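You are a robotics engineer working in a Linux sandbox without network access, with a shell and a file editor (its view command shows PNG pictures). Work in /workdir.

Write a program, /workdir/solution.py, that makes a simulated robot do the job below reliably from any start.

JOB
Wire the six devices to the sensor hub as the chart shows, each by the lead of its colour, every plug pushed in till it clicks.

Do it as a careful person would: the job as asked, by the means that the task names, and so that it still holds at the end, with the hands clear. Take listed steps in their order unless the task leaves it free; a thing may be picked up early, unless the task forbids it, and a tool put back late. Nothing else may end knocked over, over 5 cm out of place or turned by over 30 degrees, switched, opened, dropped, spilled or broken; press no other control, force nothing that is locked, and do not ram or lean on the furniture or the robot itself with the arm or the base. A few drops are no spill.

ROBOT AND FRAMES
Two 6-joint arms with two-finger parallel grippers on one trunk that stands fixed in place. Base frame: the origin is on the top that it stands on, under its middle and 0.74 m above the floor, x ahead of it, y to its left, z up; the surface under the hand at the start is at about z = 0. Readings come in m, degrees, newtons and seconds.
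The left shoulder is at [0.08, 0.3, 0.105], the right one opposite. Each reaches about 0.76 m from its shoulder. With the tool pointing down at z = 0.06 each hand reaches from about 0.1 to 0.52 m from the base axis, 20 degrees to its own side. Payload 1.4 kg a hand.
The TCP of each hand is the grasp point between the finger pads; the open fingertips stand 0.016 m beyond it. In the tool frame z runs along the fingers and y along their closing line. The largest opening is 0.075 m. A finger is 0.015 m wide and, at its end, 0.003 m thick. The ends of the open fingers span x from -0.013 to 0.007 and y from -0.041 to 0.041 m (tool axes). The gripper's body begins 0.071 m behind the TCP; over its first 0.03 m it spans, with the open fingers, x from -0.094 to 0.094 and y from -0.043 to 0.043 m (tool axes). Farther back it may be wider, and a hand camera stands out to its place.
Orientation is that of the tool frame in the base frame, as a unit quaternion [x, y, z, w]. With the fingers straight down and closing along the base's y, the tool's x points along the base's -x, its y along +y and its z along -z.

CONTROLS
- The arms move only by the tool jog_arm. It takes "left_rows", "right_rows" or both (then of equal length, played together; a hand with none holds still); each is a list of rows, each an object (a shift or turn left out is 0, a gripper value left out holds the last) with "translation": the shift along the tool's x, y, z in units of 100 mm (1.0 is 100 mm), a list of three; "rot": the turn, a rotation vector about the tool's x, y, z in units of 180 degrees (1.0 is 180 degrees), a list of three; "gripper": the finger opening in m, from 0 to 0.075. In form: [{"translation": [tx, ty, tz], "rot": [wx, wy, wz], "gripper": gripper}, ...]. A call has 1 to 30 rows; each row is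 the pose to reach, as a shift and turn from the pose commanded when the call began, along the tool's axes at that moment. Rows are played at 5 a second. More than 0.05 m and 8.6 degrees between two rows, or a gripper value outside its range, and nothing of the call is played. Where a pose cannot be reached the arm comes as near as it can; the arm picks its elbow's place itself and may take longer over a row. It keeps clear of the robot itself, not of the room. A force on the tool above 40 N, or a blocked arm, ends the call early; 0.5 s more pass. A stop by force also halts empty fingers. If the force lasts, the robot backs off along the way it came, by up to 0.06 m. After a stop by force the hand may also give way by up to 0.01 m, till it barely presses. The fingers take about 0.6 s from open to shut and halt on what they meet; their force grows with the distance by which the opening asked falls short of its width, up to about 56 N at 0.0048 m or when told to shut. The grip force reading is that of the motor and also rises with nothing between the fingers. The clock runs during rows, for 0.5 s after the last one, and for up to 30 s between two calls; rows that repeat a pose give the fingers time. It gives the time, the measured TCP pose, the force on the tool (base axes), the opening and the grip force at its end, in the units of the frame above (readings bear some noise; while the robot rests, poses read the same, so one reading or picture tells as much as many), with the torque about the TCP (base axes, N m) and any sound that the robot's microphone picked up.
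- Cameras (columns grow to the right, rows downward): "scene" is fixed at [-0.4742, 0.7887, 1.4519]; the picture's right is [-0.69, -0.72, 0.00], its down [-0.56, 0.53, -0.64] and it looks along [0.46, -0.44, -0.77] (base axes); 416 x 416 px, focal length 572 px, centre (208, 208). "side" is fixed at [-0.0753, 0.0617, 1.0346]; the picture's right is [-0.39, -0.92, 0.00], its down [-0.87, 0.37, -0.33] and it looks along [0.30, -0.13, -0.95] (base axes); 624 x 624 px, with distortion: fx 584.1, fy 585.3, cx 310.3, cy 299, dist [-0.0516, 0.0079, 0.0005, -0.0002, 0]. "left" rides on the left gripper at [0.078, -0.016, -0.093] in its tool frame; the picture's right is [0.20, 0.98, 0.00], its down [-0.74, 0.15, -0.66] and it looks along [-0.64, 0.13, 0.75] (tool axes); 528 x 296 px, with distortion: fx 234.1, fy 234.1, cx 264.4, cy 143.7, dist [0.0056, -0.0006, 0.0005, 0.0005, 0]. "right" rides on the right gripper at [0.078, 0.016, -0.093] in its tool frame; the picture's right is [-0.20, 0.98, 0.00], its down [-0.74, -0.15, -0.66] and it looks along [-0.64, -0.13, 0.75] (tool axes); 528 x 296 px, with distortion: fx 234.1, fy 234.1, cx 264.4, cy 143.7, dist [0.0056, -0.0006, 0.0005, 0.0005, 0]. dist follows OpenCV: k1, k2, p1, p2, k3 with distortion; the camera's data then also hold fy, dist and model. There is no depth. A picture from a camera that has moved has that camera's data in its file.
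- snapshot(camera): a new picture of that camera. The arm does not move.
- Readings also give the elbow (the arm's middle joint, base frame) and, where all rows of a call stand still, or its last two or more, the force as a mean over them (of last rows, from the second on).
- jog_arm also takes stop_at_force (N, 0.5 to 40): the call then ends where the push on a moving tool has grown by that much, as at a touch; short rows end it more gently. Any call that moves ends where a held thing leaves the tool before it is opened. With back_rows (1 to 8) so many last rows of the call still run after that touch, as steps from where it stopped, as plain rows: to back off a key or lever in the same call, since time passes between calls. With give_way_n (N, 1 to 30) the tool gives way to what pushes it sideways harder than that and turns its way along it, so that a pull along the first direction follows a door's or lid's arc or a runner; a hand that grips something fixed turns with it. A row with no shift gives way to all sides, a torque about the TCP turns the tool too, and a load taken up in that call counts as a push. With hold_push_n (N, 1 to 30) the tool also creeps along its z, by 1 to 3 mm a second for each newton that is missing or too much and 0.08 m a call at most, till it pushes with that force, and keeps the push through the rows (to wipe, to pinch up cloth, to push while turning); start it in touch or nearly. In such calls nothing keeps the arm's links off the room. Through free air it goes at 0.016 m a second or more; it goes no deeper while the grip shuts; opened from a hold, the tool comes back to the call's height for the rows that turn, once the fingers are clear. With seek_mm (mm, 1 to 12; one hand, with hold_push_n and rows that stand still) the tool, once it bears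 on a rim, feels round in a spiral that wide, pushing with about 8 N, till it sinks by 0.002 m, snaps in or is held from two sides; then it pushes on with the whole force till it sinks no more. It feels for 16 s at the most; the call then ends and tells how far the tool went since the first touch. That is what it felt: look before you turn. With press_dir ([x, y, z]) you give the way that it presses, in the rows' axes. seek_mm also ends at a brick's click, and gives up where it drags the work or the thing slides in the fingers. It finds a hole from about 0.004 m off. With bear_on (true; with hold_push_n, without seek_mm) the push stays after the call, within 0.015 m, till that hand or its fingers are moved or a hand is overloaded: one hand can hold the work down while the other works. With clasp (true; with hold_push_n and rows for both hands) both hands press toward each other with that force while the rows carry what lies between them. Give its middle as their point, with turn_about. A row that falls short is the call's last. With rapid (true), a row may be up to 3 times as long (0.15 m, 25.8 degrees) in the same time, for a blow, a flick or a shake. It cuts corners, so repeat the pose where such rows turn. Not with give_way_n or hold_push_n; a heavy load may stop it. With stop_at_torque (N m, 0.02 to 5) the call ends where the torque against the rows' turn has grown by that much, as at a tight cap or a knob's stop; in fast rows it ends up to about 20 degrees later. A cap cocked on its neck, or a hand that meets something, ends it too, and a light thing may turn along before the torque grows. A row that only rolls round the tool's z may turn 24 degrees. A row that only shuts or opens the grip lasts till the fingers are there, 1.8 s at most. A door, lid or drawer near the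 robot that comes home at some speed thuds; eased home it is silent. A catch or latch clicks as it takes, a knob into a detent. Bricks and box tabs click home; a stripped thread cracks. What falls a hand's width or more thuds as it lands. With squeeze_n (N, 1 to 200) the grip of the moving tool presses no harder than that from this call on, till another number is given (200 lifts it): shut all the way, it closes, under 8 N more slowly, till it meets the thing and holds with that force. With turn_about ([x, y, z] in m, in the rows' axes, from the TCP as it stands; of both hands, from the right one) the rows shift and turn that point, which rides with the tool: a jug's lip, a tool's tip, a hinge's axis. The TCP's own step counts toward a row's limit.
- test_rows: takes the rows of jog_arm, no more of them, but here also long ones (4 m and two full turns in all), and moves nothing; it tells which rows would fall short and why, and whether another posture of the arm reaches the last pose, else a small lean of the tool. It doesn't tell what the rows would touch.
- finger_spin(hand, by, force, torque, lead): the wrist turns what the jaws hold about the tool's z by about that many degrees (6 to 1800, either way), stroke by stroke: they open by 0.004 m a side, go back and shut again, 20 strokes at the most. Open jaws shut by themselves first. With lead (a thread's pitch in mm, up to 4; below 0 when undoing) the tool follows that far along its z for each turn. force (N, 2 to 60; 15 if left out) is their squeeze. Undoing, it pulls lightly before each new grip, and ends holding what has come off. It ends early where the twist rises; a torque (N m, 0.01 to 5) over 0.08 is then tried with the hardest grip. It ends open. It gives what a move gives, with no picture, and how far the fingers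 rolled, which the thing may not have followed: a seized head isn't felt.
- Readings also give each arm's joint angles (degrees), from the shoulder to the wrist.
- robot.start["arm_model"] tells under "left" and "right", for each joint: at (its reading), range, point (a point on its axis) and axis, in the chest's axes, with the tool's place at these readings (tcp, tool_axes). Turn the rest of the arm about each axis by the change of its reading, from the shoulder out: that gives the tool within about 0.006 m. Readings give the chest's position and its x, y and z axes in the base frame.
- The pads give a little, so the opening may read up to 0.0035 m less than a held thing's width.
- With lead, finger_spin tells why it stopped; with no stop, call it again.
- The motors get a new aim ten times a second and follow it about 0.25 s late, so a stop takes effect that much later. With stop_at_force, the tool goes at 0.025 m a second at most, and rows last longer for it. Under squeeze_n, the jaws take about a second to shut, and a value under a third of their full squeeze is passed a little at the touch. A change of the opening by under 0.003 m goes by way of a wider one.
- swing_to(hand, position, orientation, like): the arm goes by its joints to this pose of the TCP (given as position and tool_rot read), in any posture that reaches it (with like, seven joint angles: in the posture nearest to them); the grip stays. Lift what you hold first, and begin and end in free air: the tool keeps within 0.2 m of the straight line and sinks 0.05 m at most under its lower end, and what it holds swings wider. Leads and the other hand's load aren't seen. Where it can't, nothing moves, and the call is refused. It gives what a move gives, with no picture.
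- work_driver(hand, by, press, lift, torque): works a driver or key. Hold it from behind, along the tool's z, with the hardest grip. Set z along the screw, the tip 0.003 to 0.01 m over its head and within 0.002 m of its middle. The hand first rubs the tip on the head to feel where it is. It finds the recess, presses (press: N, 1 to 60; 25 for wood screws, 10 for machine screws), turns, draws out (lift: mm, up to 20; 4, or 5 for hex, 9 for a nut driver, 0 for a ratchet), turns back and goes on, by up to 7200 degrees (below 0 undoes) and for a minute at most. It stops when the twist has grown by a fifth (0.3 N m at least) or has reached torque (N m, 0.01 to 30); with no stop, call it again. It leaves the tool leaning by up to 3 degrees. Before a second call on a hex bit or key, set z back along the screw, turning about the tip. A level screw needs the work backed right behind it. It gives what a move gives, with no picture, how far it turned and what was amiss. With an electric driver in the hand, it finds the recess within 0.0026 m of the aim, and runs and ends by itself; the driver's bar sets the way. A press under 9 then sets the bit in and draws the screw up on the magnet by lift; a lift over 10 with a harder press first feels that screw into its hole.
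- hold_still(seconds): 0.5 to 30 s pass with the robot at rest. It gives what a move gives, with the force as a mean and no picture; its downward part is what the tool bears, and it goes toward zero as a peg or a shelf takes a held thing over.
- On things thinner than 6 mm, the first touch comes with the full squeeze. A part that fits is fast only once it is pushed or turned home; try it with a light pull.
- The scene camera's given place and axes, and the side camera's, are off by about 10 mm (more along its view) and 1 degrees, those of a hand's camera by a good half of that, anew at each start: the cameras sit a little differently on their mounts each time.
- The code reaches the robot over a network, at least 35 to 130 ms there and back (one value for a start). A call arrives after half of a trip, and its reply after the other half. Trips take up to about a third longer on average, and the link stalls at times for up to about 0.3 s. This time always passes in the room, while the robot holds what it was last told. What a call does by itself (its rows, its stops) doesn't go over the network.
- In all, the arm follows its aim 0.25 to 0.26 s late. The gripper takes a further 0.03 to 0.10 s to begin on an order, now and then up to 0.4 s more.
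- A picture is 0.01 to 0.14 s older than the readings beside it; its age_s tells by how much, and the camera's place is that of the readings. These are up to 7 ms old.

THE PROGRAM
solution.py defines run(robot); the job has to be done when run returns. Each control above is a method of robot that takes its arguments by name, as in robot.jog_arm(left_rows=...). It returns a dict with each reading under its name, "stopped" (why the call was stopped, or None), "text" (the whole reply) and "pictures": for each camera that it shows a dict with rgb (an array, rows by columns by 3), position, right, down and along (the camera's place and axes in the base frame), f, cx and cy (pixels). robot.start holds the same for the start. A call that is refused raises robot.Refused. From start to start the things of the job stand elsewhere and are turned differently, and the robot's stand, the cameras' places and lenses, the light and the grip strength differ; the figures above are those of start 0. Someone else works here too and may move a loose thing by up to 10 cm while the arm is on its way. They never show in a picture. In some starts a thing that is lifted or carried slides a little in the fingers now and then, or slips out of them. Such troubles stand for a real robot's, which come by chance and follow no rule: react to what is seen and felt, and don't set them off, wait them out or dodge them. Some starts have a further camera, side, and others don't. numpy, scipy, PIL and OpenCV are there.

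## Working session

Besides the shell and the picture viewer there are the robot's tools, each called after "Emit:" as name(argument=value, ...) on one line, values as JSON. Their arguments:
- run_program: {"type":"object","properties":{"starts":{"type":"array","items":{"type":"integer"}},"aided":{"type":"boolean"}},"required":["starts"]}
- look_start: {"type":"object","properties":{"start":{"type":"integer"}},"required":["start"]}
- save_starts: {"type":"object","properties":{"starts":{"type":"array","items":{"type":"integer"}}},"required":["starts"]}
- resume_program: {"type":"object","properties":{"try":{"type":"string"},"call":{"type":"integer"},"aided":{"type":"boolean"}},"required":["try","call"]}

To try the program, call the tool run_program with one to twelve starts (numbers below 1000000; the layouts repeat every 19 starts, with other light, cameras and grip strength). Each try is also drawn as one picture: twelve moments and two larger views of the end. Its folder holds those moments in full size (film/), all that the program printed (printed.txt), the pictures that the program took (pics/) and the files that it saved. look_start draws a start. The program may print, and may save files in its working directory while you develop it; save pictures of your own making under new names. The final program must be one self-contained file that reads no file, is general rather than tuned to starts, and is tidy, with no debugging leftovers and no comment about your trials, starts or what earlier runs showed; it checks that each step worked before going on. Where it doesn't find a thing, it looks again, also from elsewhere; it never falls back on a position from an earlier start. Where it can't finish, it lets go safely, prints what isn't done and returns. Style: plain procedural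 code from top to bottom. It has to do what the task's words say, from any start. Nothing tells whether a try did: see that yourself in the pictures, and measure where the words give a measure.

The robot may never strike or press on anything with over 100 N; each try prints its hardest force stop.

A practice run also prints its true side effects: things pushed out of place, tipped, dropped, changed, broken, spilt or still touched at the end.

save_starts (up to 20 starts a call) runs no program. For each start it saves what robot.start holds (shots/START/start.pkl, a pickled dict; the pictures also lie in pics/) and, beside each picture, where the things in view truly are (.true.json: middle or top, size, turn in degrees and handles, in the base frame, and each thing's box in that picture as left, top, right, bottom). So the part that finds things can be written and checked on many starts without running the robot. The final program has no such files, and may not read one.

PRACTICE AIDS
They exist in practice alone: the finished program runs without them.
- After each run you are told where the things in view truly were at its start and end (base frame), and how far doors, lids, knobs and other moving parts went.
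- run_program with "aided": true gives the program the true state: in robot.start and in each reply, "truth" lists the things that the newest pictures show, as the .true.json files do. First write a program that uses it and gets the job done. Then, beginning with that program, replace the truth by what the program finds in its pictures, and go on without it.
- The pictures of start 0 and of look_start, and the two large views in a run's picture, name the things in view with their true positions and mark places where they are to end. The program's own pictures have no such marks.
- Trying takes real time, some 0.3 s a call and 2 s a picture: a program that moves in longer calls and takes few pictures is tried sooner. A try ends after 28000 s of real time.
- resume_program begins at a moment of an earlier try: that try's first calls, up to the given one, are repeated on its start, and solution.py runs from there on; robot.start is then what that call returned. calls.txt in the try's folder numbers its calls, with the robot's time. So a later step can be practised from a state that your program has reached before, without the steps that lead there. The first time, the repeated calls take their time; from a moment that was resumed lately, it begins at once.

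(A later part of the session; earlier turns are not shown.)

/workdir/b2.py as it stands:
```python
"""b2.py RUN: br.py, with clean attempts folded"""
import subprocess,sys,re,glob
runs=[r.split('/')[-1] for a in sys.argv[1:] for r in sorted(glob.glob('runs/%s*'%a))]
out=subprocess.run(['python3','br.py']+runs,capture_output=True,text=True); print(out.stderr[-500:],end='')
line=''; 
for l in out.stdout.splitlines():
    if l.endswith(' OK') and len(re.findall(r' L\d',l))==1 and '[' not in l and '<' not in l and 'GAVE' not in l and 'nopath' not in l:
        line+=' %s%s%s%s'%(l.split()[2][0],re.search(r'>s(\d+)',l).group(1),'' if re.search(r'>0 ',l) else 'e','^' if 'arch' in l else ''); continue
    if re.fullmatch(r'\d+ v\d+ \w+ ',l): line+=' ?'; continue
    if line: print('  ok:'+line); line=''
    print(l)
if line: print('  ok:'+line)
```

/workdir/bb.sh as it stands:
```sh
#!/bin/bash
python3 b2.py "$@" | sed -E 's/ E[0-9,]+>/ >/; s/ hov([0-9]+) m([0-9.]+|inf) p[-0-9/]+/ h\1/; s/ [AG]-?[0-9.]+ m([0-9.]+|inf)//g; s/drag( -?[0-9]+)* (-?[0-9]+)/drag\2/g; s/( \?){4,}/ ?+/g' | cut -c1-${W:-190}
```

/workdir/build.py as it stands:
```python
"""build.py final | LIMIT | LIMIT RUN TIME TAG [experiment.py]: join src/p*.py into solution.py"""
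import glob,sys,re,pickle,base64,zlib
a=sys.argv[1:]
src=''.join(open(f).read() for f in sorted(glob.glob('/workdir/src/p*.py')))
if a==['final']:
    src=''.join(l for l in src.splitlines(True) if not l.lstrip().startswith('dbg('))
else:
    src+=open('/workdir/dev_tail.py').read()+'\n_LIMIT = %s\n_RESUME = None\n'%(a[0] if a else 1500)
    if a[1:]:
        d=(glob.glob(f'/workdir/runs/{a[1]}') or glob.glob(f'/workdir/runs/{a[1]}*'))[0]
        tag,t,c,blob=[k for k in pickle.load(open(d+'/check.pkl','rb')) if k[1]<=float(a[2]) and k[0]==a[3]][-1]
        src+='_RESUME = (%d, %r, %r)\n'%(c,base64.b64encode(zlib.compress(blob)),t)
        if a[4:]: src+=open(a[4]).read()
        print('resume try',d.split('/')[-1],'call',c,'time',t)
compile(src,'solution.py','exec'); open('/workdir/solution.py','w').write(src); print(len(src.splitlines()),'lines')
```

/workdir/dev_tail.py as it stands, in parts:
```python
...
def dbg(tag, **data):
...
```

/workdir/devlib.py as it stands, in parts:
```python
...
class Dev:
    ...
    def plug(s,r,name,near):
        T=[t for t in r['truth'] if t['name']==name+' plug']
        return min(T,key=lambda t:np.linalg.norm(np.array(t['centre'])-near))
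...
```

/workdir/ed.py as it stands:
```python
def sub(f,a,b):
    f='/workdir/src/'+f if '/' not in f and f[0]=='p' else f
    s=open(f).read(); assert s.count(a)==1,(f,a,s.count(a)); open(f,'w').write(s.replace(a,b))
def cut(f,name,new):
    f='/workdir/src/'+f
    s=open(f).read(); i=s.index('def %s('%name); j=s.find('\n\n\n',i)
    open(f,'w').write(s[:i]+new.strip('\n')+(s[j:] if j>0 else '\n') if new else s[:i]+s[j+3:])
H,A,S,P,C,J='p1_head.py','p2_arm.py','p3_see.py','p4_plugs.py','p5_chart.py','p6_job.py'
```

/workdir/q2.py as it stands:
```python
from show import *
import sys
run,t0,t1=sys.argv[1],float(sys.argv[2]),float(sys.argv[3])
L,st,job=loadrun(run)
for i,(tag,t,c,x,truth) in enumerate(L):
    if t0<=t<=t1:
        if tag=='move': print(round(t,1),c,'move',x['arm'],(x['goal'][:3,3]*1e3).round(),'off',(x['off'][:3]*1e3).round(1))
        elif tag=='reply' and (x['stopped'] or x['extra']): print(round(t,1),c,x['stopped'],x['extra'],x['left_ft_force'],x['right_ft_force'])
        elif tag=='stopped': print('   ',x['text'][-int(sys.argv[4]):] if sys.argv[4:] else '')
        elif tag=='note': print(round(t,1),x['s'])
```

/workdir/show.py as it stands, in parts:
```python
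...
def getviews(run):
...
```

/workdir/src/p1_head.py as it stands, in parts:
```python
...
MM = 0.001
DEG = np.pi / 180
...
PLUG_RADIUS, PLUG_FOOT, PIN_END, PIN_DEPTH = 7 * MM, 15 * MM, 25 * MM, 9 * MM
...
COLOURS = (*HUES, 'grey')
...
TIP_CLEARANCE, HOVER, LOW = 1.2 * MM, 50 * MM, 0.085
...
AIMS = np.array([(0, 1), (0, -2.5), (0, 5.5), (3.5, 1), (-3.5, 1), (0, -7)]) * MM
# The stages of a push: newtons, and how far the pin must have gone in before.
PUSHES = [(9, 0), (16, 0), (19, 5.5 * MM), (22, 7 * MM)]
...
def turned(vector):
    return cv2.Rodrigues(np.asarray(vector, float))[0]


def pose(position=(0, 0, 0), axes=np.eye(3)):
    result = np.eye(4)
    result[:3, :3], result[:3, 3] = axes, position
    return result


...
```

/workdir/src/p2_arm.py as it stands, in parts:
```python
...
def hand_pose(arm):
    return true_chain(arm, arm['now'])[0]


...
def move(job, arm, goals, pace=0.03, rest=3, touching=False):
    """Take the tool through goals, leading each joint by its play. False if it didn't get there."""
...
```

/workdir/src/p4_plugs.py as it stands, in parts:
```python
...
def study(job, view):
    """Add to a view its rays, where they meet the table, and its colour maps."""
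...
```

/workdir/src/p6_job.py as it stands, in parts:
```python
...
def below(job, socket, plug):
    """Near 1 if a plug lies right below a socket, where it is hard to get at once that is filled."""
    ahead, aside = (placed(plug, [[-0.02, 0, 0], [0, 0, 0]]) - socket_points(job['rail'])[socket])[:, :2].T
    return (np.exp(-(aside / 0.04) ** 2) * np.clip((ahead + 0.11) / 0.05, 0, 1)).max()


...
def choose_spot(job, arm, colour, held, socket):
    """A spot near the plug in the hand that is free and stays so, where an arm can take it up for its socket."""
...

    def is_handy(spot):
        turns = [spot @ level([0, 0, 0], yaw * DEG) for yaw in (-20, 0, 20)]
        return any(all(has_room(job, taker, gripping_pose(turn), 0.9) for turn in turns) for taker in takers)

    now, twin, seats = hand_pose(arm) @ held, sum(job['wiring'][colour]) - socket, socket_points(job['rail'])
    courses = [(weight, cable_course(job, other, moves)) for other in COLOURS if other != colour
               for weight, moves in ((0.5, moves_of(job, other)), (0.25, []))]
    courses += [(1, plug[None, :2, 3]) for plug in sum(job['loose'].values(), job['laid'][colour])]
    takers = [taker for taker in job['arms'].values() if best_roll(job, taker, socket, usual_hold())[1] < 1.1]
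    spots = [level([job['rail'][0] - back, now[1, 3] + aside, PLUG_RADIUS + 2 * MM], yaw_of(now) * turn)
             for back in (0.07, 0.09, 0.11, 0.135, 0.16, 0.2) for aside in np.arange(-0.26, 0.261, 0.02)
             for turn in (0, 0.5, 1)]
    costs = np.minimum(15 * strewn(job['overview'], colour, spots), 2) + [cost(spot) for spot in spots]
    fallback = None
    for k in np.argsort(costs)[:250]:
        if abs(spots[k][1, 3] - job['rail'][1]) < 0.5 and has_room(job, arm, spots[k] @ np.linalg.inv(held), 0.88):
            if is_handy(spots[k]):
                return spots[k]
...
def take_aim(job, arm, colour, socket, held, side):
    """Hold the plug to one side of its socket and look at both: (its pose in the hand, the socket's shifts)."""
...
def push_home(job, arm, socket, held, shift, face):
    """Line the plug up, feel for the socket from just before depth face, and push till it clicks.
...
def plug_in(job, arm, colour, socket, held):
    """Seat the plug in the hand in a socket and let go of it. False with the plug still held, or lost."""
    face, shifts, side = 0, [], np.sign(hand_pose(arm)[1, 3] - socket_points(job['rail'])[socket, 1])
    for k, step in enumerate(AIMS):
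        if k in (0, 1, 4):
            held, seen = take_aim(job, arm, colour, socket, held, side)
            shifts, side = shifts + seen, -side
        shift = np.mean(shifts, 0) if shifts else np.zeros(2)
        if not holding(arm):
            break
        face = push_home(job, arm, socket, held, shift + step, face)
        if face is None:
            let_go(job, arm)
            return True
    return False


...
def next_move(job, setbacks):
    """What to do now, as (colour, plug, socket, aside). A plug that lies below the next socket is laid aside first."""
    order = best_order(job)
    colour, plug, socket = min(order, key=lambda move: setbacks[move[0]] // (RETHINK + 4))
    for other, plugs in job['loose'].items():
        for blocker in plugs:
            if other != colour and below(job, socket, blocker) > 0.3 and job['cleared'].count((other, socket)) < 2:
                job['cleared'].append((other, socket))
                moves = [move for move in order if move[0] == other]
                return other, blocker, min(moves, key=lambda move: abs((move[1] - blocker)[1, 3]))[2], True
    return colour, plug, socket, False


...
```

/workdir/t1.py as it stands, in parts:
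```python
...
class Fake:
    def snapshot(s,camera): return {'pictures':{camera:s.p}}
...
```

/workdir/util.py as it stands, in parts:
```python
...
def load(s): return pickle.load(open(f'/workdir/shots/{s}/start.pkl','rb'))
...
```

View /workdir/v/t.png

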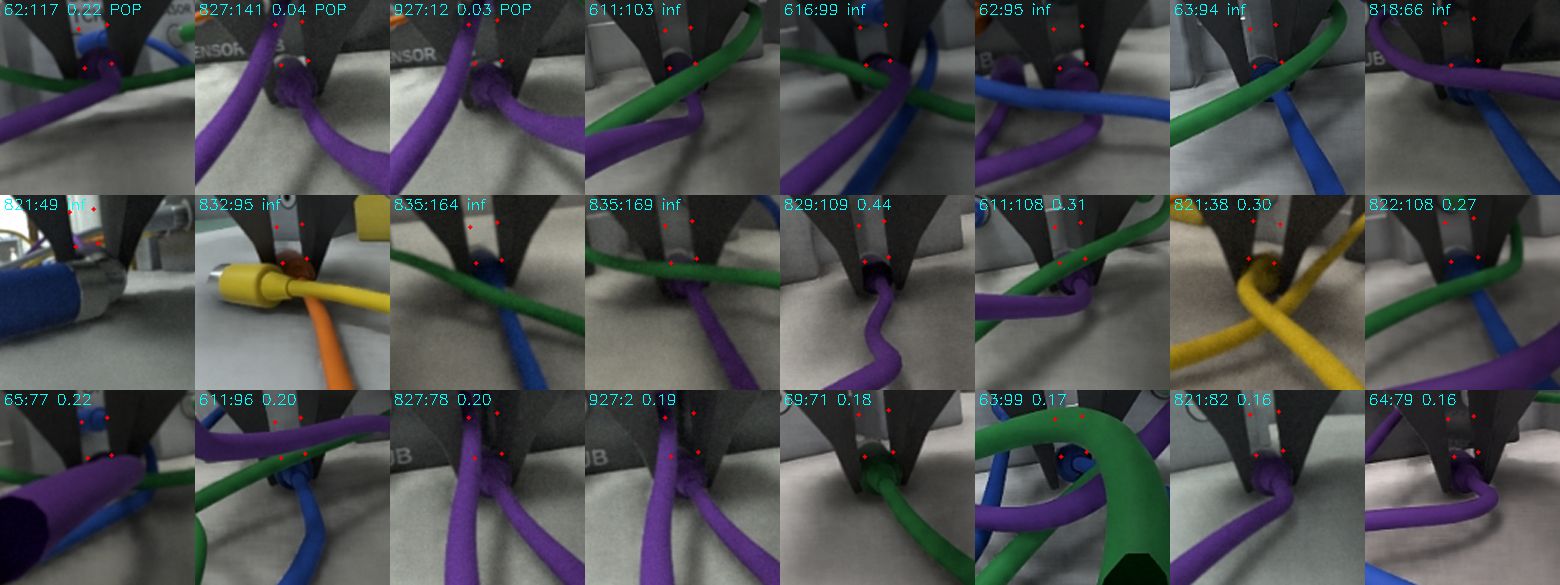

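```bash
cd /workdir; cat > e4.py <<'E'
from ed import *
sub(J,'''    courses += [(1, plug[None, :2, 3]) for plug in sum(job['loose'].values(), job['laid'][colour])]
''','''    courses += [(1, plug[None, :2, 3]) for plug in sum(job['loose'].values(), job['laid'][colour])]
    courses += [(1.5, np.linspace(seats[twin, :2], seats[twin, :2] - [0.2, 0], 20))]
''')
sub(J,'''            if other != colour and below(''','''            if blocker is not plug and below(''')
sub(J,'''                moves = [move for move in order if move[0] == other]
''','''                moves = [move for move in order if move[0] == other and move[2] != socket]
''')
E
python3 e4.py
cat > x5.py <<'E'


def experiment(job, data):
    job.update(views=[], overview=None)
    arm, colour, held, socket = job['arms'][data['arm']], data['colour'], data['held'], 11
    move(job, arm, [pose([0, 0, HOVER]) @ hand_pose(arm)], pace=0.015, rest=0)
    held, shifts = take_aim(job, arm, colour, socket, held, 1)
    shift = np.mean(shifts, 0) if shifts else np.zeros(2)
    face = 0
    for dip in DIPS:
        dbg('note', s='dip%d' % dip)
        dipped = held @ pose([PIN_END, 0, 0], turned([0, dip * DEG, 0])) @ pose([-PIN_END, 0, 0])
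        face = push_home(job, arm, socket, dipped, shift + AIMS[0], face)
        if face is None:
            dbg('filled')
            break
    job['robot'].snapshot(camera='scene')
DIPS = (0, 5, -5)
E
python3 build.py 2000 028_start29 705 grip x5.py; python3 q2.py 028_start29 708 722 | cut -c1-250
```

```text
resume try 028_start29 call 490 time 699.4
1694 lines
708.3 496 None {'stops so far': '1, the hardest at 40 N'} [-0.4, -0.2, 0.5] [1.9, -1.3, -0.2]
708.3 496 move right [ 425. -412.   49.] off [-2.  -0.5 -2.1]
709.5 497 None {'stops so far': '1, the hardest at 40 N'} [0.4, -0.6, 0.0] [2.9, -1.4, -0.4]
709.5 497 move right [ 425. -412.   49.] off [ 1.  -0.9  2.6]
710.6 498 None {'stops so far': '1, the hardest at 40 N'} [0.1, -0.2, 0.2] [-2.8, 2.4, -1.0]
710.6 498 move right [ 425. -412.   49.] off [ 0.2 -1.4 -0.5]
712.1 500 None {'stops so far': '1, the hardest at 40 N'} [0.4, 0.3, 0.5] [-5.2, 0.9, -1.2]
712.1 500 move right [ 434. -412.   49.] off [0.2 0.6 0.1]
713.1 501 None {'stops so far': '1, the hardest at 40 N'} [-0.4, 0.1, -0.3] [-5.1, 1.3, -1.1]
713.1 501 move right [ 437. -412.   49.] off [-1.5  1.4 -1.4]
714.1 502 None {'stops so far': '1, the hardest at 40 N'} [0.0, -0.4, 1.2] [-5.4, 1.0, 0.3]
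714.1 502 move right [ 440. -412.   49.] off [-3.9  1.9 -2.2]
715.7 503 None {'stops so far': '1, the hardest at 40 N'} [-0.4, -0.8, -1.0] [-7.0, 2.2, -3.4]
717.3 504 None {'stops so far': '1, the hardest at 40 N'} [-0.3, 0.7, -0.9] [-15.2, 3.2, -9.8]
718.1 505 None {'stops so far': '1, the hardest at 40 N'} [-0.4, -0.1, -0.3] [-14.5, 2.7, -8.9]
719.4 506 stopped in row 3 (right hand): the force on the tool passed its limit at 47 N (the readings are from after the stop); the commanded pose is now the measured one {'stops so far': '2, the hardest at 47 N', 'stopped in row 3 (right hand)': 'th
    
720.4 507 None {'stops so far': '2, the hardest at 47 N'} [0.7, 0.5, 0.3] [2.7, -6.2, -4.3]
721.6 508 None {'stops so far': '2, the hardest at 47 N'} [-0.5, 0.7, 0.2] [2.9, -0.2, -0.3]
721.6 508 move right [ 415. -412.   49.] off [9.6 6.1 6. ]
```

Emit:
resume_program(try="028_start29", call=490, aided=true)

```text
start 29: the program ran to its end; ended at 736 s after 32 calls; force stops 2, the hardest at 49 N; side effects: sw purple lead b is still touched; picture: runs/030_start29/film.png
truly, at the start (base frame, m): grey lead middle [0.236, 0.185, 0.004]; grey plug middle [0.356, 0.215, 0.007], turned -92.0 degrees; grey plug middle [0.36, 0.145, 0.007], turned -95.0 degrees; yellow lead middle [0.234, 0.058, 0.003]; yellow plug middle [0.36, 0.043, 0.007], turned -111.0 degrees; yellow plug middle [0.336, -0.017, 0.007], turned -111.0 degrees; orange lead middle [0.312, 0.258, 0.003]; orange plug middle [0.401, 0.351, 0.007], turned -58.0 degrees; orange plug middle [0.432, 0.294, 0.007], turned -58.0 degrees; blue lead middle [0.212, -0.18, 0.003]; blue plug middle [0.335, -0.209, 0.007], turned -118.0 degrees; blue plug middle [0.305, -0.265, 0.007], turned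 -118.0 degrees; green lead middle [0.282, -0.417, 0.003]; green plug middle [0.397, -0.363, 0.007], turned -80.0 degrees; green plug middle [0.408, -0.427, 0.007], turned -80.0 degrees; purple lead middle [0.297, -0.228, 0.009]
truly, at the end (base frame, m): grey lead middle [0.367, 0.182, 0.018]; grey plug middle [0.455, 0.337, 0.035], turned -89.0 degrees; grey plug middle [0.455, 0.025, 0.035], turned -91.0 degrees; yellow lead middle [0.357, 0.15, 0.018]; yellow plug middle [0.453, 0.067, 0.034], turned -90.0 degrees; yellow plug middle [0.455, 0.247, 0.034], turned -89.0 degrees; orange lead middle [0.352, 0.066, 0.029]; orange plug middle [0.455, -0.059, 0.034], turned -91.0 degrees; orange plug middle [0.455, 0.157, 0.035], turned -90.0 degrees; blue lead middle [0.373, -0.129, 0.021]; blue plug middle [0.455, -0.232, 0.035], turned -92.0 degrees; blue plug middle [0.455, -0.018, 0.035], turned -88.0 degrees; green lead middle [0.357, -0.234, 0.019]; green plug middle [0.455, -0.323, 0.035], turned -90.0 degrees; green plug middle [0.455, -0.143, 0.035], turned -89.0 degrees; purple lead middle [0.366, -0.253, 0.021]
filled 11 clock 736.4
```

```bash
cd /workdir; ./bb.sh 030_start29; python3 q2.py 030_start29 0 2000 | grep -v move | sed "s/{'stops so far[^}]*}//" | cut -c1-130 | tail -32
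```

```text
== 030_start29  dip0 L1:2/7/12 [718 F 49 N]/8 dip5 L2:4/6/10/15 OK
703.9 dip0
717.9 505 stopped in row 3 (right hand): the force on the tool passed its limit at 49 N (the readings are from after the stop); th
    
720.1 dip5
733.2 519 None {'heard': 'snap'} [0.0, 0.1, -0.5] [-26.0, 3.6, -2.6]
```

```bash
cd /workdir; cat > e5.py <<'E'
from ed import *
sub(H,'''# The stages of a push''','''# Before the tall tower the hand leans back by this much more, so that its body stays clear of the lamps.
TOWER, TOWER_LEAN = 11, 4 * DEG
# The stages of a push''')
sub(J,'''        face = push_home(job, arm, socket, held, shift + step, face)
''','''        lean = TOWER_LEAN + max(face, 0) / 0.15 if socket == TOWER else 0
        leaning = held @ pose([PIN_END, 0, 0], turned([0, lean, 0])) @ pose([-PIN_END, 0, 0])
        face = push_home(job, arm, socket, leaning, shift + step, face)
''')
E
python3 e5.py; python3 lint.py | grep -v shadows; cat lint.py | head -40
cat > t13.py <<'E'
from show import *
# offline exercise of the planner and spot chooser on checkpoints
import glob
for run in ('028_start27','028_start18','028_start35'):
    V,end=getviews(run)
    for tag,t,c,blob in pickle.load(open('runs/%s/check.pkl'%run,'rb')):
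        if tag=='checkpoint' and t<700:
            job,_=pickle.loads(blob)
            m=next_move(job,dict.fromkeys(COLOURS,0))
            print('%s%d%s'%(m[0][0],m[2],'A'*m[3]),end=' ')
        if tag=='grip' and t<300:
            job,d=pickle.loads(blob)
            if d['ok']:
                v=[v for v in V if v['t']<t and v['gap']>0.07][-1]; job['overview']=study(job,v)
                s=[k for k in job['wiring'][d['colour']] if k not in job['filled']][0]
                spot=choose_spot(job,job['arms'][d['arm']],d['colour'],d['held'],s)
                print('(%.0f,%.0f)'%tuple(spot[:2,3]/MM),end=' ')
    print()
E
time python3 t13.py
```

```text
unused top set()
long [744, 1043, 1219, 1494]
import ast,builtins,sys,glob
src=''.join(open(f).read() for f in sorted(glob.glob('/workdir/src/p*.py'))); t=ast.parse(src)
top={n.name for n in t.body if isinstance(n,ast.FunctionDef)}|{x.id for n in t.body if isinstance(n,ast.Assign) for x in ast.walk(n) if isinstance(x,ast.Name) and isinstance(x.ctx,ast.Store)}|{a.asname or a.name for n in t.body if isinstance(n,(ast.Import,ast.ImportFrom)) for a in n.names}
used=set()
for f in t.body:
    loc={x.id for x in ast.walk(f) if isinstance(x,ast.Name) and isinstance(x.ctx,ast.Store)}|{x.arg for x in ast.walk(f) if isinstance(x,ast.arg)}|{x.name for x in ast.walk(f) if isinstance(x,ast.FunctionDef) and x is not f}
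    loads={x.id for x in ast.walk(f) if isinstance(x,ast.Name) and isinstance(x.ctx,ast.Load)}
    used|=loads
    if isinstance(f,ast.FunctionDef):
        for n in loads-loc-top-set(dir(builtins))-{'dbg'}: print('undefined',f.name,n)
        for n in loc-loads-{'_'}: print('unused',f.name,n)
        for n in loc&top: print('shadows',f.name,n)
print('unused top',top-used-{'run'})
defs={n.name:n for n in t.body if isinstance(n,ast.FunctionDef)}
for c in ast.walk(t):
    if isinstance(c,ast.Call) and isinstance(c.func,ast.Name) and c.func.id in defs and not any(isinstance(a,ast.Starred) for a in c.args):
        d=defs[c.func.id].args; n=len(c.args)+len(c.keywords)
        if not len(d.args)-len(d.defaults)<=n<=len(d.args): print('args',c.func.id,c.lineno)
print('long',[i+1 for i,l in enumerate(src.splitlines()) if len(l)>120 and 'dbg(' not in l])
o2 (306,363) y3 (331,17) y1A (356,11) g4 (267,71) y1 (266,-29) p11A (331,-110) o6 (306,339) g0 b9 b5 b5 g10 p11A g8 g8 g10 
y3 (268,75) o2 (308,342) p7 (333,-52) b9 (268,-74) p11A (358,-249) o6A (308,356) y1 (268,14) g10 (308,-337) p11 g4 g4 b5 o6 g0 o6 o6 o6 o6 o6 o6 y1 
y3 (267,103) g4 (357,245) g0A g0A (357,250) o2 (307,365) p7 (333,-51) y1 (266,21) o6 g0 g0 g0 g0 g0 g4 g0 g0 g0 g0 g0 g0 g0 g0 
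real	0m9.787s
user	0m9.325s
sys	0m0.361s
```

```bash
cd /workdir; python3 build.py 1800; rm -rf src_v031; cp -r src src_v031
```

```text
1679 lines
```

Emit:
run_program(starts=[23,24,26,28,30,33,34,36,37,38,39,40], aided=true)

```text
start 23: the program ran to its end; ended at 730 s after 490 calls; force stops 0; side effects: none; picture: runs/031_start23/film.png
truly, at the start (base frame, m): grey lead middle [0.282, 0.135, 0.003]; grey plug middle [0.385, 0.208, 0.007], turned -70.0 degrees; grey plug middle [0.407, 0.148, 0.007], turned -70.0 degrees; yellow lead middle [0.24, -0.044, 0.003]; yellow plug middle [0.341, 0.031, 0.007], turned -66.0 degrees; yellow plug middle [0.366, -0.025, 0.007], turned -68.0 degrees; orange lead middle [0.274, 0.36, 0.003]; orange plug middle [0.394, 0.32, 0.007], turned -123.0 degrees; orange plug middle [0.36, 0.266, 0.007], turned -123.0 degrees; blue lead middle [0.259, -0.155, 0.005]; blue plug middle [0.385, -0.179, 0.007], turned -115.0 degrees; blue plug middle [0.355, -0.236, 0.007], turned -113.0 degrees; green lead middle [0.202, -0.344, 0.003]; green plug middle [0.323, -0.305, 0.007], turned -87.0 degrees; green plug middle [0.326, -0.369, 0.007], turned -87.0 degrees; purple lead middle [0.251, -0.079, 0.005]
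truly, at the end (base frame, m): grey lead middle [0.366, 0.182, 0.018]; grey plug middle [0.455, 0.337, 0.035], turned -89.0 degrees; grey plug middle [0.455, 0.025, 0.035], turned -91.0 degrees; yellow lead middle [0.358, 0.149, 0.018]; yellow plug middle [0.455, 0.067, 0.034], turned -90.0 degrees; yellow plug middle [0.455, 0.247, 0.035], turned -89.0 degrees; orange lead middle [0.351, 0.064, 0.031]; orange plug middle [0.455, -0.059, 0.034], turned -91.0 degrees; orange plug middle [0.454, 0.156, 0.035], turned -88.0 degrees; blue lead middle [0.344, -0.126, 0.015]; blue plug middle [0.455, -0.017, 0.035], turned -90.0 degrees; blue plug middle [0.455, -0.233, 0.035], turned -91.0 degrees; green lead middle [0.356, -0.232, 0.021]; green plug middle [0.454, -0.322, 0.034], turned -93.0 degrees; green plug middle [0.454, -0.143, 0.035], turned -89.0 degrees; purple lead middle [0.368, -0.252, 0.02]
filled 12 clock 730.4

start 24: the program ran to its end; ended at 638 s after 431 calls; force stops 0; side effects: none; picture: runs/031_start24/film.png
truly, at the start (base frame, m): grey lead middle [0.215, 0.187, 0.003]; grey plug middle [0.339, 0.214, 0.007], turned -92.0 degrees; grey plug middle [0.336, 0.15, 0.007], turned -92.0 degrees; yellow lead middle [0.291, 0.04, 0.003]; yellow plug middle [0.417, 0.054, 0.007], turned -98.0 degrees; yellow plug middle [0.407, -0.01, 0.007], turned -98.0 degrees; orange lead middle [0.292, 0.327, 0.003]; orange plug middle [0.409, 0.376, 0.007], turned -82.0 degrees; orange plug middle [0.418, 0.313, 0.007], turned -82.0 degrees; blue lead middle [0.258, -0.283, 0.003]; blue plug middle [0.375, -0.236, 0.007], turned -83.0 degrees; blue plug middle [0.383, -0.3, 0.007], turned -83.0 degrees; green lead middle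 [0.218, -0.405, 0.003]; green plug middle [0.316, -0.325, 0.007], turned -65.0 degrees; green plug middle [0.343, -0.383, 0.007], turned -65.0 degrees; purple lead middle [0.228, -0.066, 0.003]
truly, at the end (base frame, m): grey lead middle [0.366, 0.181, 0.02]; grey plug middle [0.455, 0.337, 0.035], turned -89.0 degrees; grey plug middle [0.455, 0.025, 0.035], turned -90.0 degrees; yellow lead middle [0.357, 0.156, 0.018]; yellow plug middle [0.455, 0.067, 0.035], turned -91.0 degrees; yellow plug middle [0.455, 0.247, 0.035], turned -89.0 degrees; orange lead middle [0.363, 0.049, 0.021]; orange plug middle [0.455, -0.059, 0.035], turned -90.0 degrees; orange plug middle [0.454, 0.157, 0.035], turned -89.0 degrees; blue lead middle [0.375, -0.139, 0.024]; blue plug middle [0.455, -0.233, 0.035], turned -91.0 degrees; blue plug middle [0.455, -0.017, 0.035], turned -89.0 degrees; green lead middle [0.358, -0.232, 0.018]; green plug middle [0.455, -0.323, 0.035], turned -91.0 degrees; green plug middle [0.455, -0.143, 0.034], turned -89.0 degrees; purple lead middle [0.363, -0.254, 0.022]
filled 12 clock 637.7

start 26: the program ran to its end; ended at 1800 s after 1052 calls; force stops 0; side effects: none; picture: runs/031_start26/film.png
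truly, at the start (base frame, m): grey lead middle [0.195, 0.132, 0.005]; grey plug middle [0.286, 0.227, 0.007], turned -57.0 degrees; grey plug middle [0.315, 0.16, 0.011], turned -60.0 degrees; yellow lead middle [0.286, 0.125, 0.003]; yellow plug middle [0.411, 0.139, 0.007], turned -97.0 degrees; yellow plug middle [0.403, 0.076, 0.007], turned -98.0 degrees; orange lead middle [0.27, 0.362, 0.003]; orange plug middle [0.396, 0.374, 0.007], turned -99.0 degrees; orange plug middle [0.387, 0.311, 0.007], turned -99.0 degrees; blue lead middle [0.226, -0.191, 0.003]; blue plug middle [0.347, -0.156, 0.007], turned -89.0 degrees; blue plug middle [0.349, -0.22, 0.007], turned -89.0 degrees; green lead middle [0.276, -0.32, 0.003]; green plug middle [0.402, -0.308, 0.007], turned -99.0 degrees; green plug middle [0.392, -0.371, 0.007], turned -99.0 degrees; purple lead middle [0.266, -0.053, 0.003]
truly, at the end (base frame, m): grey lead middle [0.349, 0.246, 0.02]; grey plug middle [0.291, 0.115, 0.007], turned 68.0 degrees; grey plug middle [0.454, 0.386, 0.035], turned -86.0 degrees; yellow lead middle [0.358, 0.185, 0.026]; yellow plug middle [0.454, 0.117, 0.035], turned -89.0 degrees; yellow plug middle [0.452, 0.297, 0.035], turned -89.0 degrees; orange lead middle [0.292, -0.025, 0.01]; orange plug middle [0.276, 0.09, 0.01], turned 9.0 degrees; orange plug middle [0.455, -0.009, 0.034], turned -90.0 degrees; blue lead middle [0.324, -0.122, 0.017]; blue plug middle [0.45, -0.182, 0.032], turned -96.0 degrees; blue plug middle [0.369, -0.063, 0.009], turned 169.0 degrees; green lead middle [0.358, -0.181, 0.016]; green plug middle [0.451, -0.272, 0.034], turned -92.0 degrees; green plug middle [0.451, -0.094, 0.035], turned -88.0 degrees; purple lead middle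 [0.38, -0.085, 0.011]
dev limit
filled 7 clock 1800.4

start 28: the program ran to its end; ended at 653 s after 444 calls; force stops 2, the hardest at 40 N; side effects: none; picture: runs/031_start28/film.png
truly, at the start (base frame, m): grey lead middle [0.242, 0.145, 0.003]; grey plug middle [0.367, 0.169, 0.007], turned -94.0 degrees; grey plug middle [0.362, 0.105, 0.007], turned -94.0 degrees; yellow lead middle [0.226, 0.001, 0.003]; yellow plug middle [0.352, 0.014, 0.007], turned -97.0 degrees; yellow plug middle [0.342, -0.048, 0.007], turned -102.0 degrees; orange lead middle [0.278, 0.226, 0.003]; orange plug middle [0.398, 0.269, 0.007], turned -85.0 degrees; orange plug middle [0.403, 0.205, 0.007], turned -85.0 degrees; blue lead middle [0.218, -0.265, 0.003]; blue plug middle [0.34, -0.23, 0.007], turned -88.0 degrees; blue plug middle [0.341, -0.294, 0.007], turned -88.0 degrees; green lead middle [0.283, -0.334, 0.003]; green plug middle [0.414, -0.329, 0.007], turned -113.0 degrees; green plug middle [0.389, -0.388, 0.007], turned -113.0 degrees; purple lead middle [0.2, -0.105, 0.003]
truly, at the end (base frame, m): grey lead middle [0.365, 0.125, 0.022]; grey plug middle [0.453, 0.286, 0.034], turned -89.0 degrees; grey plug middle [0.455, -0.024, 0.035], turned -92.0 degrees; yellow lead middle [0.362, 0.097, 0.019]; yellow plug middle [0.455, 0.017, 0.035], turned -91.0 degrees; yellow plug middle [0.455, 0.197, 0.035], turned -89.0 degrees; orange lead middle [0.368, 0.024, 0.022]; orange plug middle [0.455, -0.108, 0.035], turned -92.0 degrees; orange plug middle [0.454, 0.107, 0.034], turned -89.0 degrees; blue lead middle [0.345, -0.178, 0.015]; blue plug middle [0.455, -0.067, 0.034], turned -90.0 degrees; blue plug middle [0.455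, -0.283, 0.035], turned -90.0 degrees; green lead middle [0.345, -0.306, 0.017]; green plug middle [0.454, -0.193, 0.035], turned -89.0 degrees; green plug middle [0.454, -0.373, 0.034], turned -90.0 degrees; purple lead middle [0.366, -0.304, 0.025]
filled 12 clock 652.8

start 30: the program ran to its end; ended at 1800 s after 1179 calls; force stops 1, the hardest at 40 N; side effects: none; picture: runs/031_start30/film.png
truly, at the start (base frame, m): grey lead middle [0.252, 0.242, 0.003]; grey plug middle [0.374, 0.277, 0.007], turned -89.0 degrees; grey plug middle [0.376, 0.213, 0.007], turned -89.0 degrees; yellow lead middle [0.209, 0.124, 0.003]; yellow plug middle [0.334, 0.146, 0.007], turned -95.0 degrees; yellow plug middle [0.329, 0.082, 0.007], turned -95.0 degrees; orange lead middle [0.239, 0.347, 0.003]; orange plug middle [0.358, 0.391, 0.007], turned -84.0 degrees; orange plug middle [0.364, 0.328, 0.007], turned -84.0 degrees; blue lead middle [0.281, -0.182, 0.003]; blue plug middle [0.383, -0.107, 0.007], turned -68.0 degrees; blue plug middle [0.406, -0.166, 0.007], turned -68.0 degrees; green lead middle [0.277, -0.343, 0.003]; green plug middle [0.377, -0.265, 0.007], turned -67.0 degrees; green plug middle [0.402, -0.324, 0.007], turned -67.0 degrees; purple lead middle [0.229, 0.027, 0.003]
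truly, at the end (base frame, m): grey lead middle [0.394, 0.229, 0.021]; grey plug middle [0.457, 0.377, 0.015], turned -37.0 degrees; grey plug middle [0.454, 0.125, 0.034], turned -88.0 degrees; yellow lead middle [0.358, 0.248, 0.021]; yellow plug middle [0.455, 0.167, 0.034], turned -91.0 degrees; yellow plug middle [0.454, 0.346, 0.035], turned -89.0 degrees; orange lead middle [0.354, 0.169, 0.038]; orange plug middle [0.454, 0.042, 0.035], turned -93.0 degrees; orange plug middle [0.454, 0.257, 0.034], turned -88.0 degrees; blue lead middle [0.375, -0.034, 0.019]; blue plug middle [0.454, -0.132, 0.034], turned -93.0 degrees; blue plug middle [0.455, 0.083, 0.035], turned -89.0 degrees; green lead middle [0.357, -0.133, 0.016]; green plug middle [0.454, -0.223, 0.034], turned -91.0 degrees; green plug middle [0.455, -0.043, 0.035], turned -89.0 degrees; purple lead middle [0.369, -0.154, 0.021]
dev limit
filled 11 clock 1800.3

start 33: the program ran to its end; ended at 823 s after 565 calls; force stops 0; side effects: none; picture: runs/031_start33/film.png
truly, at the start (base frame, m): grey lead middle [0.294, 0.209, 0.003]; grey plug middle [0.385, 0.299, 0.007], turned -57.0 degrees; grey plug middle [0.412, 0.245, 0.007], turned -59.0 degrees; yellow lead middle [0.237, 0.137, 0.005]; yellow plug middle [0.358, 0.147, 0.007], turned -100.0 degrees; yellow plug middle [0.358, 0.085, 0.007], turned -102.0 degrees; orange lead middle [0.259, 0.458, 0.003]; orange plug middle [0.376, 0.411, 0.007], turned -127.0 degrees; orange plug middle [0.338, 0.359, 0.007], turned -127.0 degrees; blue lead middle [0.293, -0.136, 0.004]; blue plug middle [0.418, -0.115, 0.007], turned -95.0 degrees; blue plug middle [0.412, -0.178, 0.007], turned -96.0 degrees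; green lead middle [0.193, -0.123, 0.003]; green plug middle [0.319, -0.139, 0.007], turned -112.0 degrees; green plug middle [0.294, -0.199, 0.007], turned -112.0 degrees; purple lead middle [0.278, -0.027, 0.003]
truly, at the end (base frame, m): grey lead middle [0.384, 0.279, 0.027]; grey plug middle [0.455, 0.437, 0.035], turned 92.0 degrees; grey plug middle [0.455, 0.125, 0.034], turned -91.0 degrees; yellow lead middle [0.358, 0.25, 0.018]; yellow plug middle [0.455, 0.167, 0.035], turned -90.0 degrees; yellow plug middle [0.455, 0.347, 0.035], turned -89.0 degrees; orange lead middle [0.351, 0.165, 0.029]; orange plug middle [0.455, 0.041, 0.035], turned -91.0 degrees; orange plug middle [0.455, 0.257, 0.035], turned -90.0 degrees; blue lead middle [0.346, -0.034, 0.028]; blue plug middle [0.455, -0.133, 0.035], turned 119.0 degrees; blue plug middle [0.455, 0.083, 0.034], turned 92.0 degrees; green lead middle [0.339, -0.127, 0.015]; green plug middle [0.454, -0.043, 0.035], turned -90.0 degrees; green plug middle [0.454, -0.222, 0.034], turned -92.0 degrees; purple lead middle [0.364, -0.156, 0.023]
filled 12 clock 823.2

start 34: the program ran to its end; ended at 696 s after 475 calls; force stops 0; side effects: none; picture: runs/031_start34/film.png
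truly, at the start (base frame, m): grey lead middle [0.213, 0.21, 0.003]; grey plug middle [0.339, 0.199, 0.007], turned -110.0 degrees; grey plug middle [0.318, 0.139, 0.007], turned -110.0 degrees; yellow lead middle [0.283, 0.095, 0.003]; yellow plug middle [0.409, 0.105, 0.007], turned -100.0 degrees; yellow plug middle [0.398, 0.042, 0.007], turned -100.0 degrees; orange lead middle [0.289, 0.299, 0.003]; orange plug middle [0.404, 0.351, 0.007], turned -80.0 degrees; orange plug middle [0.415, 0.288, 0.007], turned -80.0 degrees; blue lead middle [0.245, -0.15, 0.006]; blue plug middle [0.364, -0.177, 0.007], turned -119.0 degrees; blue plug middle [0.339, -0.242, 0.007], turned -121.0 degrees; green lead middle [0.2, -0.433, 0.003]; green plug middle [0.303, -0.36, 0.007], turned -69.0 degrees; green plug middle [0.326, -0.42, 0.007], turned -69.0 degrees; purple lead middle [0.254, -0.117, 0.004]
truly, at the end (base frame, m): grey lead middle [0.377, 0.192, 0.03]; grey plug middle [0.454, 0.337, 0.036], turned -89.0 degrees; grey plug middle [0.454, 0.026, 0.035], turned -93.0 degrees; yellow lead middle [0.34, 0.157, 0.016]; yellow plug middle [0.455, 0.247, 0.035], turned -90.0 degrees; yellow plug middle [0.455, 0.067, 0.035], turned -90.0 degrees; orange lead middle [0.362, 0.05, 0.026]; orange plug middle [0.455, -0.059, 0.035], turned -90.0 degrees; orange plug middle [0.455, 0.158, 0.035], turned -93.0 degrees; blue lead middle [0.376, -0.159, 0.025]; blue plug middle [0.454, -0.018, 0.034], turned 84.0 degrees; blue plug middle [0.454, -0.232, 0.034], turned -91.0 degrees; green lead middle [0.355, -0.232, 0.023]; green plug middle [0.455, -0.323, 0.034], turned -90.0 degrees; green plug middle [0.454, -0.143, 0.034], turned -89.0 degrees; purple lead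 middle [0.375, -0.252, 0.026]
filled 12 clock 695.8

start 36: the program ran to its end; ended at 998 s after 685 calls; force stops 1, the hardest at 40 N; side effects: none; picture: runs/031_start36/film.png
truly, at the start (base frame, m): grey lead middle [0.255, 0.142, 0.004]; grey plug middle [0.369, 0.201, 0.007], turned -76.0 degrees; grey plug middle [0.379, 0.138, 0.007], turned -80.0 degrees; yellow lead middle [0.277, 0.08, 0.004]; yellow plug middle [0.403, 0.051, 0.007], turned -115.0 degrees; yellow plug middle [0.369, -0.002, 0.007], turned -117.0 degrees; orange lead middle [0.294, 0.324, 0.003]; orange plug middle [0.413, 0.369, 0.007], turned -83.0 degrees; orange plug middle [0.42, 0.306, 0.007], turned -83.0 degrees; blue lead middle [0.24, -0.259, 0.003]; blue plug middle [0.342, -0.184, 0.007], turned -68.0 degrees; blue plug middle [0.365, -0.244, 0.007], turned -68.0 degrees; green lead middle [0.298, -0.364, 0.003]; green plug middle [0.423, -0.343, 0.007], turned -95.0 degrees; green plug middle [0.418, -0.407, 0.007], turned -95.0 degrees; purple lead middle [0.292, -0.018, 0.003]
truly, at the end (base frame, m): grey lead middle [0.378, 0.168, 0.033]; grey plug middle [0.454, 0.336, 0.035], turned -87.0 degrees; grey plug middle [0.455, 0.025, 0.035], turned -90.0 degrees; yellow lead middle [0.359, 0.14, 0.021]; yellow plug middle [0.454, 0.067, 0.035], turned -91.0 degrees; yellow plug middle [0.454, 0.246, 0.035], turned -88.0 degrees; orange lead middle [0.348, 0.045, 0.028]; orange plug middle [0.455, 0.157, 0.035], turned 92.0 degrees; orange plug middle [0.454, -0.059, 0.036], turned -93.0 degrees; blue lead middle [0.344, -0.126, 0.016]; blue plug middle [0.455, -0.017, 0.034], turned -89.0 degrees; blue plug middle [0.454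, -0.233, 0.034], turned -91.0 degrees; green lead middle [0.357, -0.233, 0.018]; green plug middle [0.454, -0.323, 0.034], turned -91.0 degrees; green plug middle [0.455, -0.143, 0.035], turned -89.0 degrees; purple lead middle [0.363, -0.257, 0.02]
filled 12 clock 998.1

start 37: the program ran to its end; ended at 912 s after 610 calls; force stops 2, the hardest at 40 N; side effects: none; picture: runs/031_start37/film.png
truly, at the start (base frame, m): grey lead middle [0.236, 0.155, 0.005]; grey plug middle [0.342, 0.231, 0.007], turned -68.0 degrees; grey plug middle [0.358, 0.168, 0.007], turned -66.0 degrees; yellow lead middle [0.26, 0.148, 0.005]; yellow plug middle [0.379, 0.096, 0.007], turned -125.0 degrees; yellow plug middle [0.333, 0.047, 0.007], turned -129.0 degrees; orange lead middle [0.298, 0.212, 0.004]; orange plug middle [0.404, 0.282, 0.007], turned -71.0 degrees; orange plug middle [0.424, 0.223, 0.007], turned -73.0 degrees; blue lead middle [0.251, -0.216, 0.004]; blue plug middle [0.345, -0.136, 0.007], turned -64.0 degrees; blue plug middle [0.377, -0.192, 0.007], turned -64.0 degrees; green lead middle [0.253, -0.309, 0.004]; green plug middle [0.379, -0.327, 0.007], turned -112.0 degrees; green plug middle [0.354, -0.385, 0.007], turned -112.0 degrees; purple lead middle [0.283, 0.003, 0.003]
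truly, at the end (base frame, m): grey lead middle [0.409, 0.227, 0.032]; grey plug middle [0.454, 0.077, 0.035], turned -96.0 degrees; grey plug middle [0.454, 0.386, 0.035], turned -87.0 degrees; yellow lead middle [0.403, 0.204, 0.029]; yellow plug middle [0.455, 0.117, 0.034], turned -90.0 degrees; yellow plug middle [0.455, 0.296, 0.035], turned 83.0 degrees; orange lead middle [0.399, 0.149, 0.031]; orange plug middle [0.452, -0.007, 0.035], turned -96.0 degrees; orange plug middle [0.452, 0.207, 0.034], turned -89.0 degrees; blue lead middle [0.423, -0.134, 0.041]; blue plug middle [0.454, 0.031, 0.035], turned -84.0 degrees; blue plug middle [0.454, -0.182, 0.035], turned -87.0 degrees; green lead middle [0.409, -0.184, 0.033]; green plug middle [0.454, -0.273, 0.035], turned 89.0 degrees; green plug middle [0.454, -0.094, 0.036], turned 92.0 degrees; purple lead middle [0.398, -0.206, 0.032]
filled 12 clock 911.9

start 38: the program ran to its end; ended at 1077 s after 704 calls; force stops 0; side effects: none; picture: runs/031_start38/film.png
truly, at the start (base frame, m): grey lead middle [0.224, 0.185, 0.003]; grey plug middle [0.345, 0.223, 0.007], turned -88.0 degrees; grey plug middle [0.348, 0.159, 0.007], turned -88.0 degrees; yellow lead middle [0.211, 0.069, 0.004]; yellow plug middle [0.337, 0.093, 0.007], turned -95.0 degrees; yellow plug middle [0.329, 0.024, 0.007], turned -91.0 degrees; orange lead middle [0.22, 0.319, 0.003]; orange plug middle [0.334, 0.373, 0.007], turned -79.0 degrees; orange plug middle [0.347, 0.31, 0.007], turned -79.0 degrees; blue lead middle [0.197, -0.149, 0.003]; blue plug middle [0.317, -0.186, 0.007], turned -122.0 degrees; blue plug middle [0.284, -0.241, 0.007], turned -122.0 degrees; green lead middle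 [0.213, -0.401, 0.003]; green plug middle [0.318, -0.33, 0.007], turned -70.0 degrees; green plug middle [0.339, -0.39, 0.007], turned -70.0 degrees; purple lead middle [0.259, 0.001, 0.003]
truly, at the end (base frame, m): grey lead middle [0.319, 0.234, 0.024]; grey plug middle [0.403, 0.387, 0.036], turned -89.0 degrees; grey plug middle [0.405, 0.075, 0.035], turned -91.0 degrees; yellow lead middle [0.309, 0.2, 0.017]; yellow plug middle [0.405, 0.117, 0.035], turned -91.0 degrees; yellow plug middle [0.404, 0.296, 0.035], turned -86.0 degrees; orange lead middle [0.304, 0.119, 0.028]; orange plug middle [0.404, -0.008, 0.035], turned -93.0 degrees; orange plug middle [0.404, 0.207, 0.034], turned -90.0 degrees; blue lead middle [0.35, -0.092, 0.027]; blue plug middle [0.404, 0.032, 0.035], turned -86.0 degrees; blue plug middle [0.404, -0.182, 0.035], turned -93.0 degrees; green lead middle [0.308, -0.181, 0.018]; green plug middle [0.403, -0.273, 0.033], turned -91.0 degrees; green plug middle [0.404, -0.093, 0.035], turned -89.0 degrees; purple lead middle [0.344, -0.181, 0.019]
filled 12 clock 1077.1

start 39: the program ran to its end; ended at 146 s after 66 calls; force stops 0; side effects: none; picture: runs/031_start39/film.png
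truly, at the start (base frame, m): grey lead middle [0.175, 0.083, 0.003]; grey plug middle [0.262, 0.158, 0.007], turned -69.0 degrees; grey plug middle [0.29, 0.141, 0.007], turned -52.0 degrees; yellow lead middle [0.179, -0.015, 0.005]; yellow plug middle [0.3, 0.01, 0.007], turned 106.0 degrees; yellow plug middle [0.29, -0.049, 0.008], turned 64.0 degrees; orange lead middle [0.241, 0.283, 0.003]; orange plug middle [0.368, 0.292, 0.007], turned -100.0 degrees; orange plug middle [0.356, 0.229, 0.007], turned -100.0 degrees; blue lead middle [0.24, -0.281, 0.005]; blue plug middle [0.364, -0.244, 0.007], turned -83.0 degrees; blue plug middle [0.36, -0.302, 0.007], turned -87.0 degrees; green lead middle [0.191, -0.361, 0.004]; green plug middle [0.308, -0.404, 0.007], turned -122.0 degrees; green plug middle [0.274, -0.458, 0.007], turned -125.0 degrees; purple lead middle [0.252, -0.171, 0.003]
truly, at the end (base frame, m): grey lead middle [0.175, 0.083, 0.003]; grey plug middle [0.262, 0.158, 0.007], turned -69.0 degrees; grey plug middle [0.29, 0.141, 0.007], turned -52.0 degrees; yellow lead middle [0.179, -0.015, 0.005]; yellow plug middle [0.3, 0.01, 0.007], turned 106.0 degrees; yellow plug middle [0.29, -0.049, 0.008], turned 64.0 degrees; orange lead middle [0.241, 0.283, 0.003]; orange plug middle [0.368, 0.292, 0.007], turned -100.0 degrees; orange plug middle [0.356, 0.229, 0.007], turned -100.0 degrees; blue lead middle [0.24, -0.281, 0.005]; blue plug middle [0.364, -0.244, 0.007], turned -83.0 degrees; blue plug middle [0.36, -0.302, 0.007], turned -87.0 degrees; green lead middle [0.191, -0.361, 0.004]; green plug middle [0.308, -0.404, 0.007], turned -122.0 degrees; green plug middle [0.274, -0.458, 0.007], turned -125.0 degrees; purple lead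 middle [0.252, -0.171, 0.003]
Not done: the chart could not be read, so nothing is wired.
filled 0 clock 146.1

start 40: the program ran to its end; ended at 796 s after 520 calls; force stops 0; side effects: none; picture: runs/031_start40/film.png
truly, at the start (base frame, m): grey lead middle [0.229, 0.125, 0.003]; grey plug middle [0.331, 0.201, 0.007], turned -68.0 degrees; grey plug middle [0.355, 0.142, 0.007], turned -68.0 degrees; yellow lead middle [0.231, -0.026, 0.004]; yellow plug middle [0.336, 0.046, 0.007], turned -68.0 degrees; yellow plug middle [0.357, -0.015, 0.007], turned -70.0 degrees; orange lead middle [0.25, 0.3, 0.003]; orange plug middle [0.373, 0.333, 0.007], turned -89.0 degrees; orange plug middle [0.373, 0.269, 0.007], turned -89.0 degrees; blue lead middle [0.256, -0.175, 0.003]; blue plug middle [0.38, -0.201, 0.007], turned -116.0 degrees; blue plug middle [0.351, -0.258, 0.007], turned -116.0 degrees; green lead middle [0.296, -0.382, 0.003]; green plug middle [0.409, -0.324, 0.007], turned -77.0 degrees; green plug middle [0.423, -0.387, 0.007], turned -77.0 degrees; purple lead middle [0.284, -0.093, 0.004]
truly, at the end (base frame, m): grey lead middle [0.366, 0.181, 0.017]; grey plug middle [0.455, 0.337, 0.035], turned -90.0 degrees; grey plug middle [0.455, 0.025, 0.035], turned -91.0 degrees; yellow lead middle [0.358, 0.122, 0.026]; yellow plug middle [0.454, 0.066, 0.034], turned -88.0 degrees; yellow plug middle [0.453, 0.246, 0.034], turned -86.0 degrees; orange lead middle [0.358, 0.05, 0.026]; orange plug middle [0.455, -0.059, 0.035], turned -90.0 degrees; orange plug middle [0.454, 0.157, 0.034], turned -89.0 degrees; blue lead middle [0.343, -0.118, 0.017]; blue plug middle [0.453, -0.017, 0.035], turned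 -89.0 degrees; blue plug middle [0.453, -0.232, 0.035], turned -93.0 degrees; green lead middle [0.358, -0.231, 0.02]; green plug middle [0.455, -0.323, 0.034], turned -91.0 degrees; green plug middle [0.455, -0.143, 0.035], turned -89.0 degrees; purple lead middle [0.398, -0.244, 0.033]
filled 12 clock 795.9
```

```bash
cd /workdir
./bb.sh 031_start39; W=150 ./bb.sh 031_start30 | head -48
```

```text
== 031_start39  chart 0.02 0.72 chart 0.01 0.78 chart 0.05 0.82 chart 0.02 0.84 chart 0.04 0.85 chart 0.02 0.88 chart 0.03 0.89 chart 0.01 0.90 chart 0.02 0.90 chart 0.01 0.90 chart 0.01 0.9
== 031_start30  chart 0.29 0.99  plan o2 y3 y1 g4 p7 b9 g10 p11 b5 o6 g0 g8
60 v16 oran 359,332 y6 m0.01|352,397 y5 m0.01 >s2 l h17 >0 [68 F 40 N] L20:0/4/11/14 OK
  ok: y3 g4
156 v31 yell 374,41 y-38 m0.02 >s1 l h32 >-30 drag-0 down(265,98,0)
  ok: y1^ p7
267 v43 blue 376,-103 y22 m0.01|400,-164 y22 m0.01 >s5 r ASIDE h44 >0 down(265,-25,0)
  ok: ? ?
293 v48 blue 270,-28 y7 m0.01|249,-84 y-22 m0.01 >s9 l h49 >0 L52:2/4/7/9/10 L54:4/10/17 OK
  ok: g10 g8
423 v65 purp 359,125 y42 m0.08 >s11 r h66 >-17 drag3 down(264,66,0)
  ok: p11^
501 v72 blue 379,-10 y63 m0.04 >s5 r h73 >26 L76:6/8/11 L78:5/8/11/13/13 L79:5/8/10 L80:6/8/11 L82:5/10/19 OK
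  ok: o6^
652 v88 grey 431,296 y34 m0.05 >s0 l h89 >-30 drag8 down(354,377,0)
  ok: ?+
709 v97 grey 78,340 y-19 m0.23 NO GRIP
  ok: ?+
745 v105 grey 45,363 y133 m0.29
  ok: ?+
791 v115 grey 51,-364 y146 m0.22
  ok: ? ? ?
817 v119 grey  NO GRIP >s0 SWAP <pop> work4:-15True L121:3/8/14 OK
  ok: ? ? ?
867 v125 grey 395,332 y72 m0.33 >s4 l h126
  ok: ?+
908 v134 grey 58,350 y147 m0.23
  ok: ?+
954 v144 grey 47,-365 y147 m0.24
  ok: ?
971 v146 grey 54,-386 y-144 m0.29
  ok: ?
979 v148 grey  NO GRIP
  ok: ? ? ?
996 v152 grey 394,330 y75 m0.32
  ok: ? ? ?
1014 v156 grey 79,342 y-12 m0.24
  ok: ?+
1060 v166 grey 72,-378 y-38 m0.28
  ok: ?
1077 v168 grey 36,-361 y174 m0.29
  ok: ?
1086 v170 grey  NO GRIP >s4 SWAP <pop> work0:-15True L172:4/8/13 OK
  ok: ?
1129 v174 grey 456,378 y78 m0.07 NO GRIP
1131 v175 grey 455,383 y79 m0.11 NO GRIP >s0 SWAP <pop> work4:-15True L177:2/7/13 OK
1167 v178 grey 453,380 y70 m0.15 NO GRIP
1169 v179 grey 455,380 y68 m0.14 NO GRIP >s4 SWAP <pop> work0:-15True L181:4/8/14 OK
1207 v182 grey 455,383 y72 m0.13 NO GRIP
```

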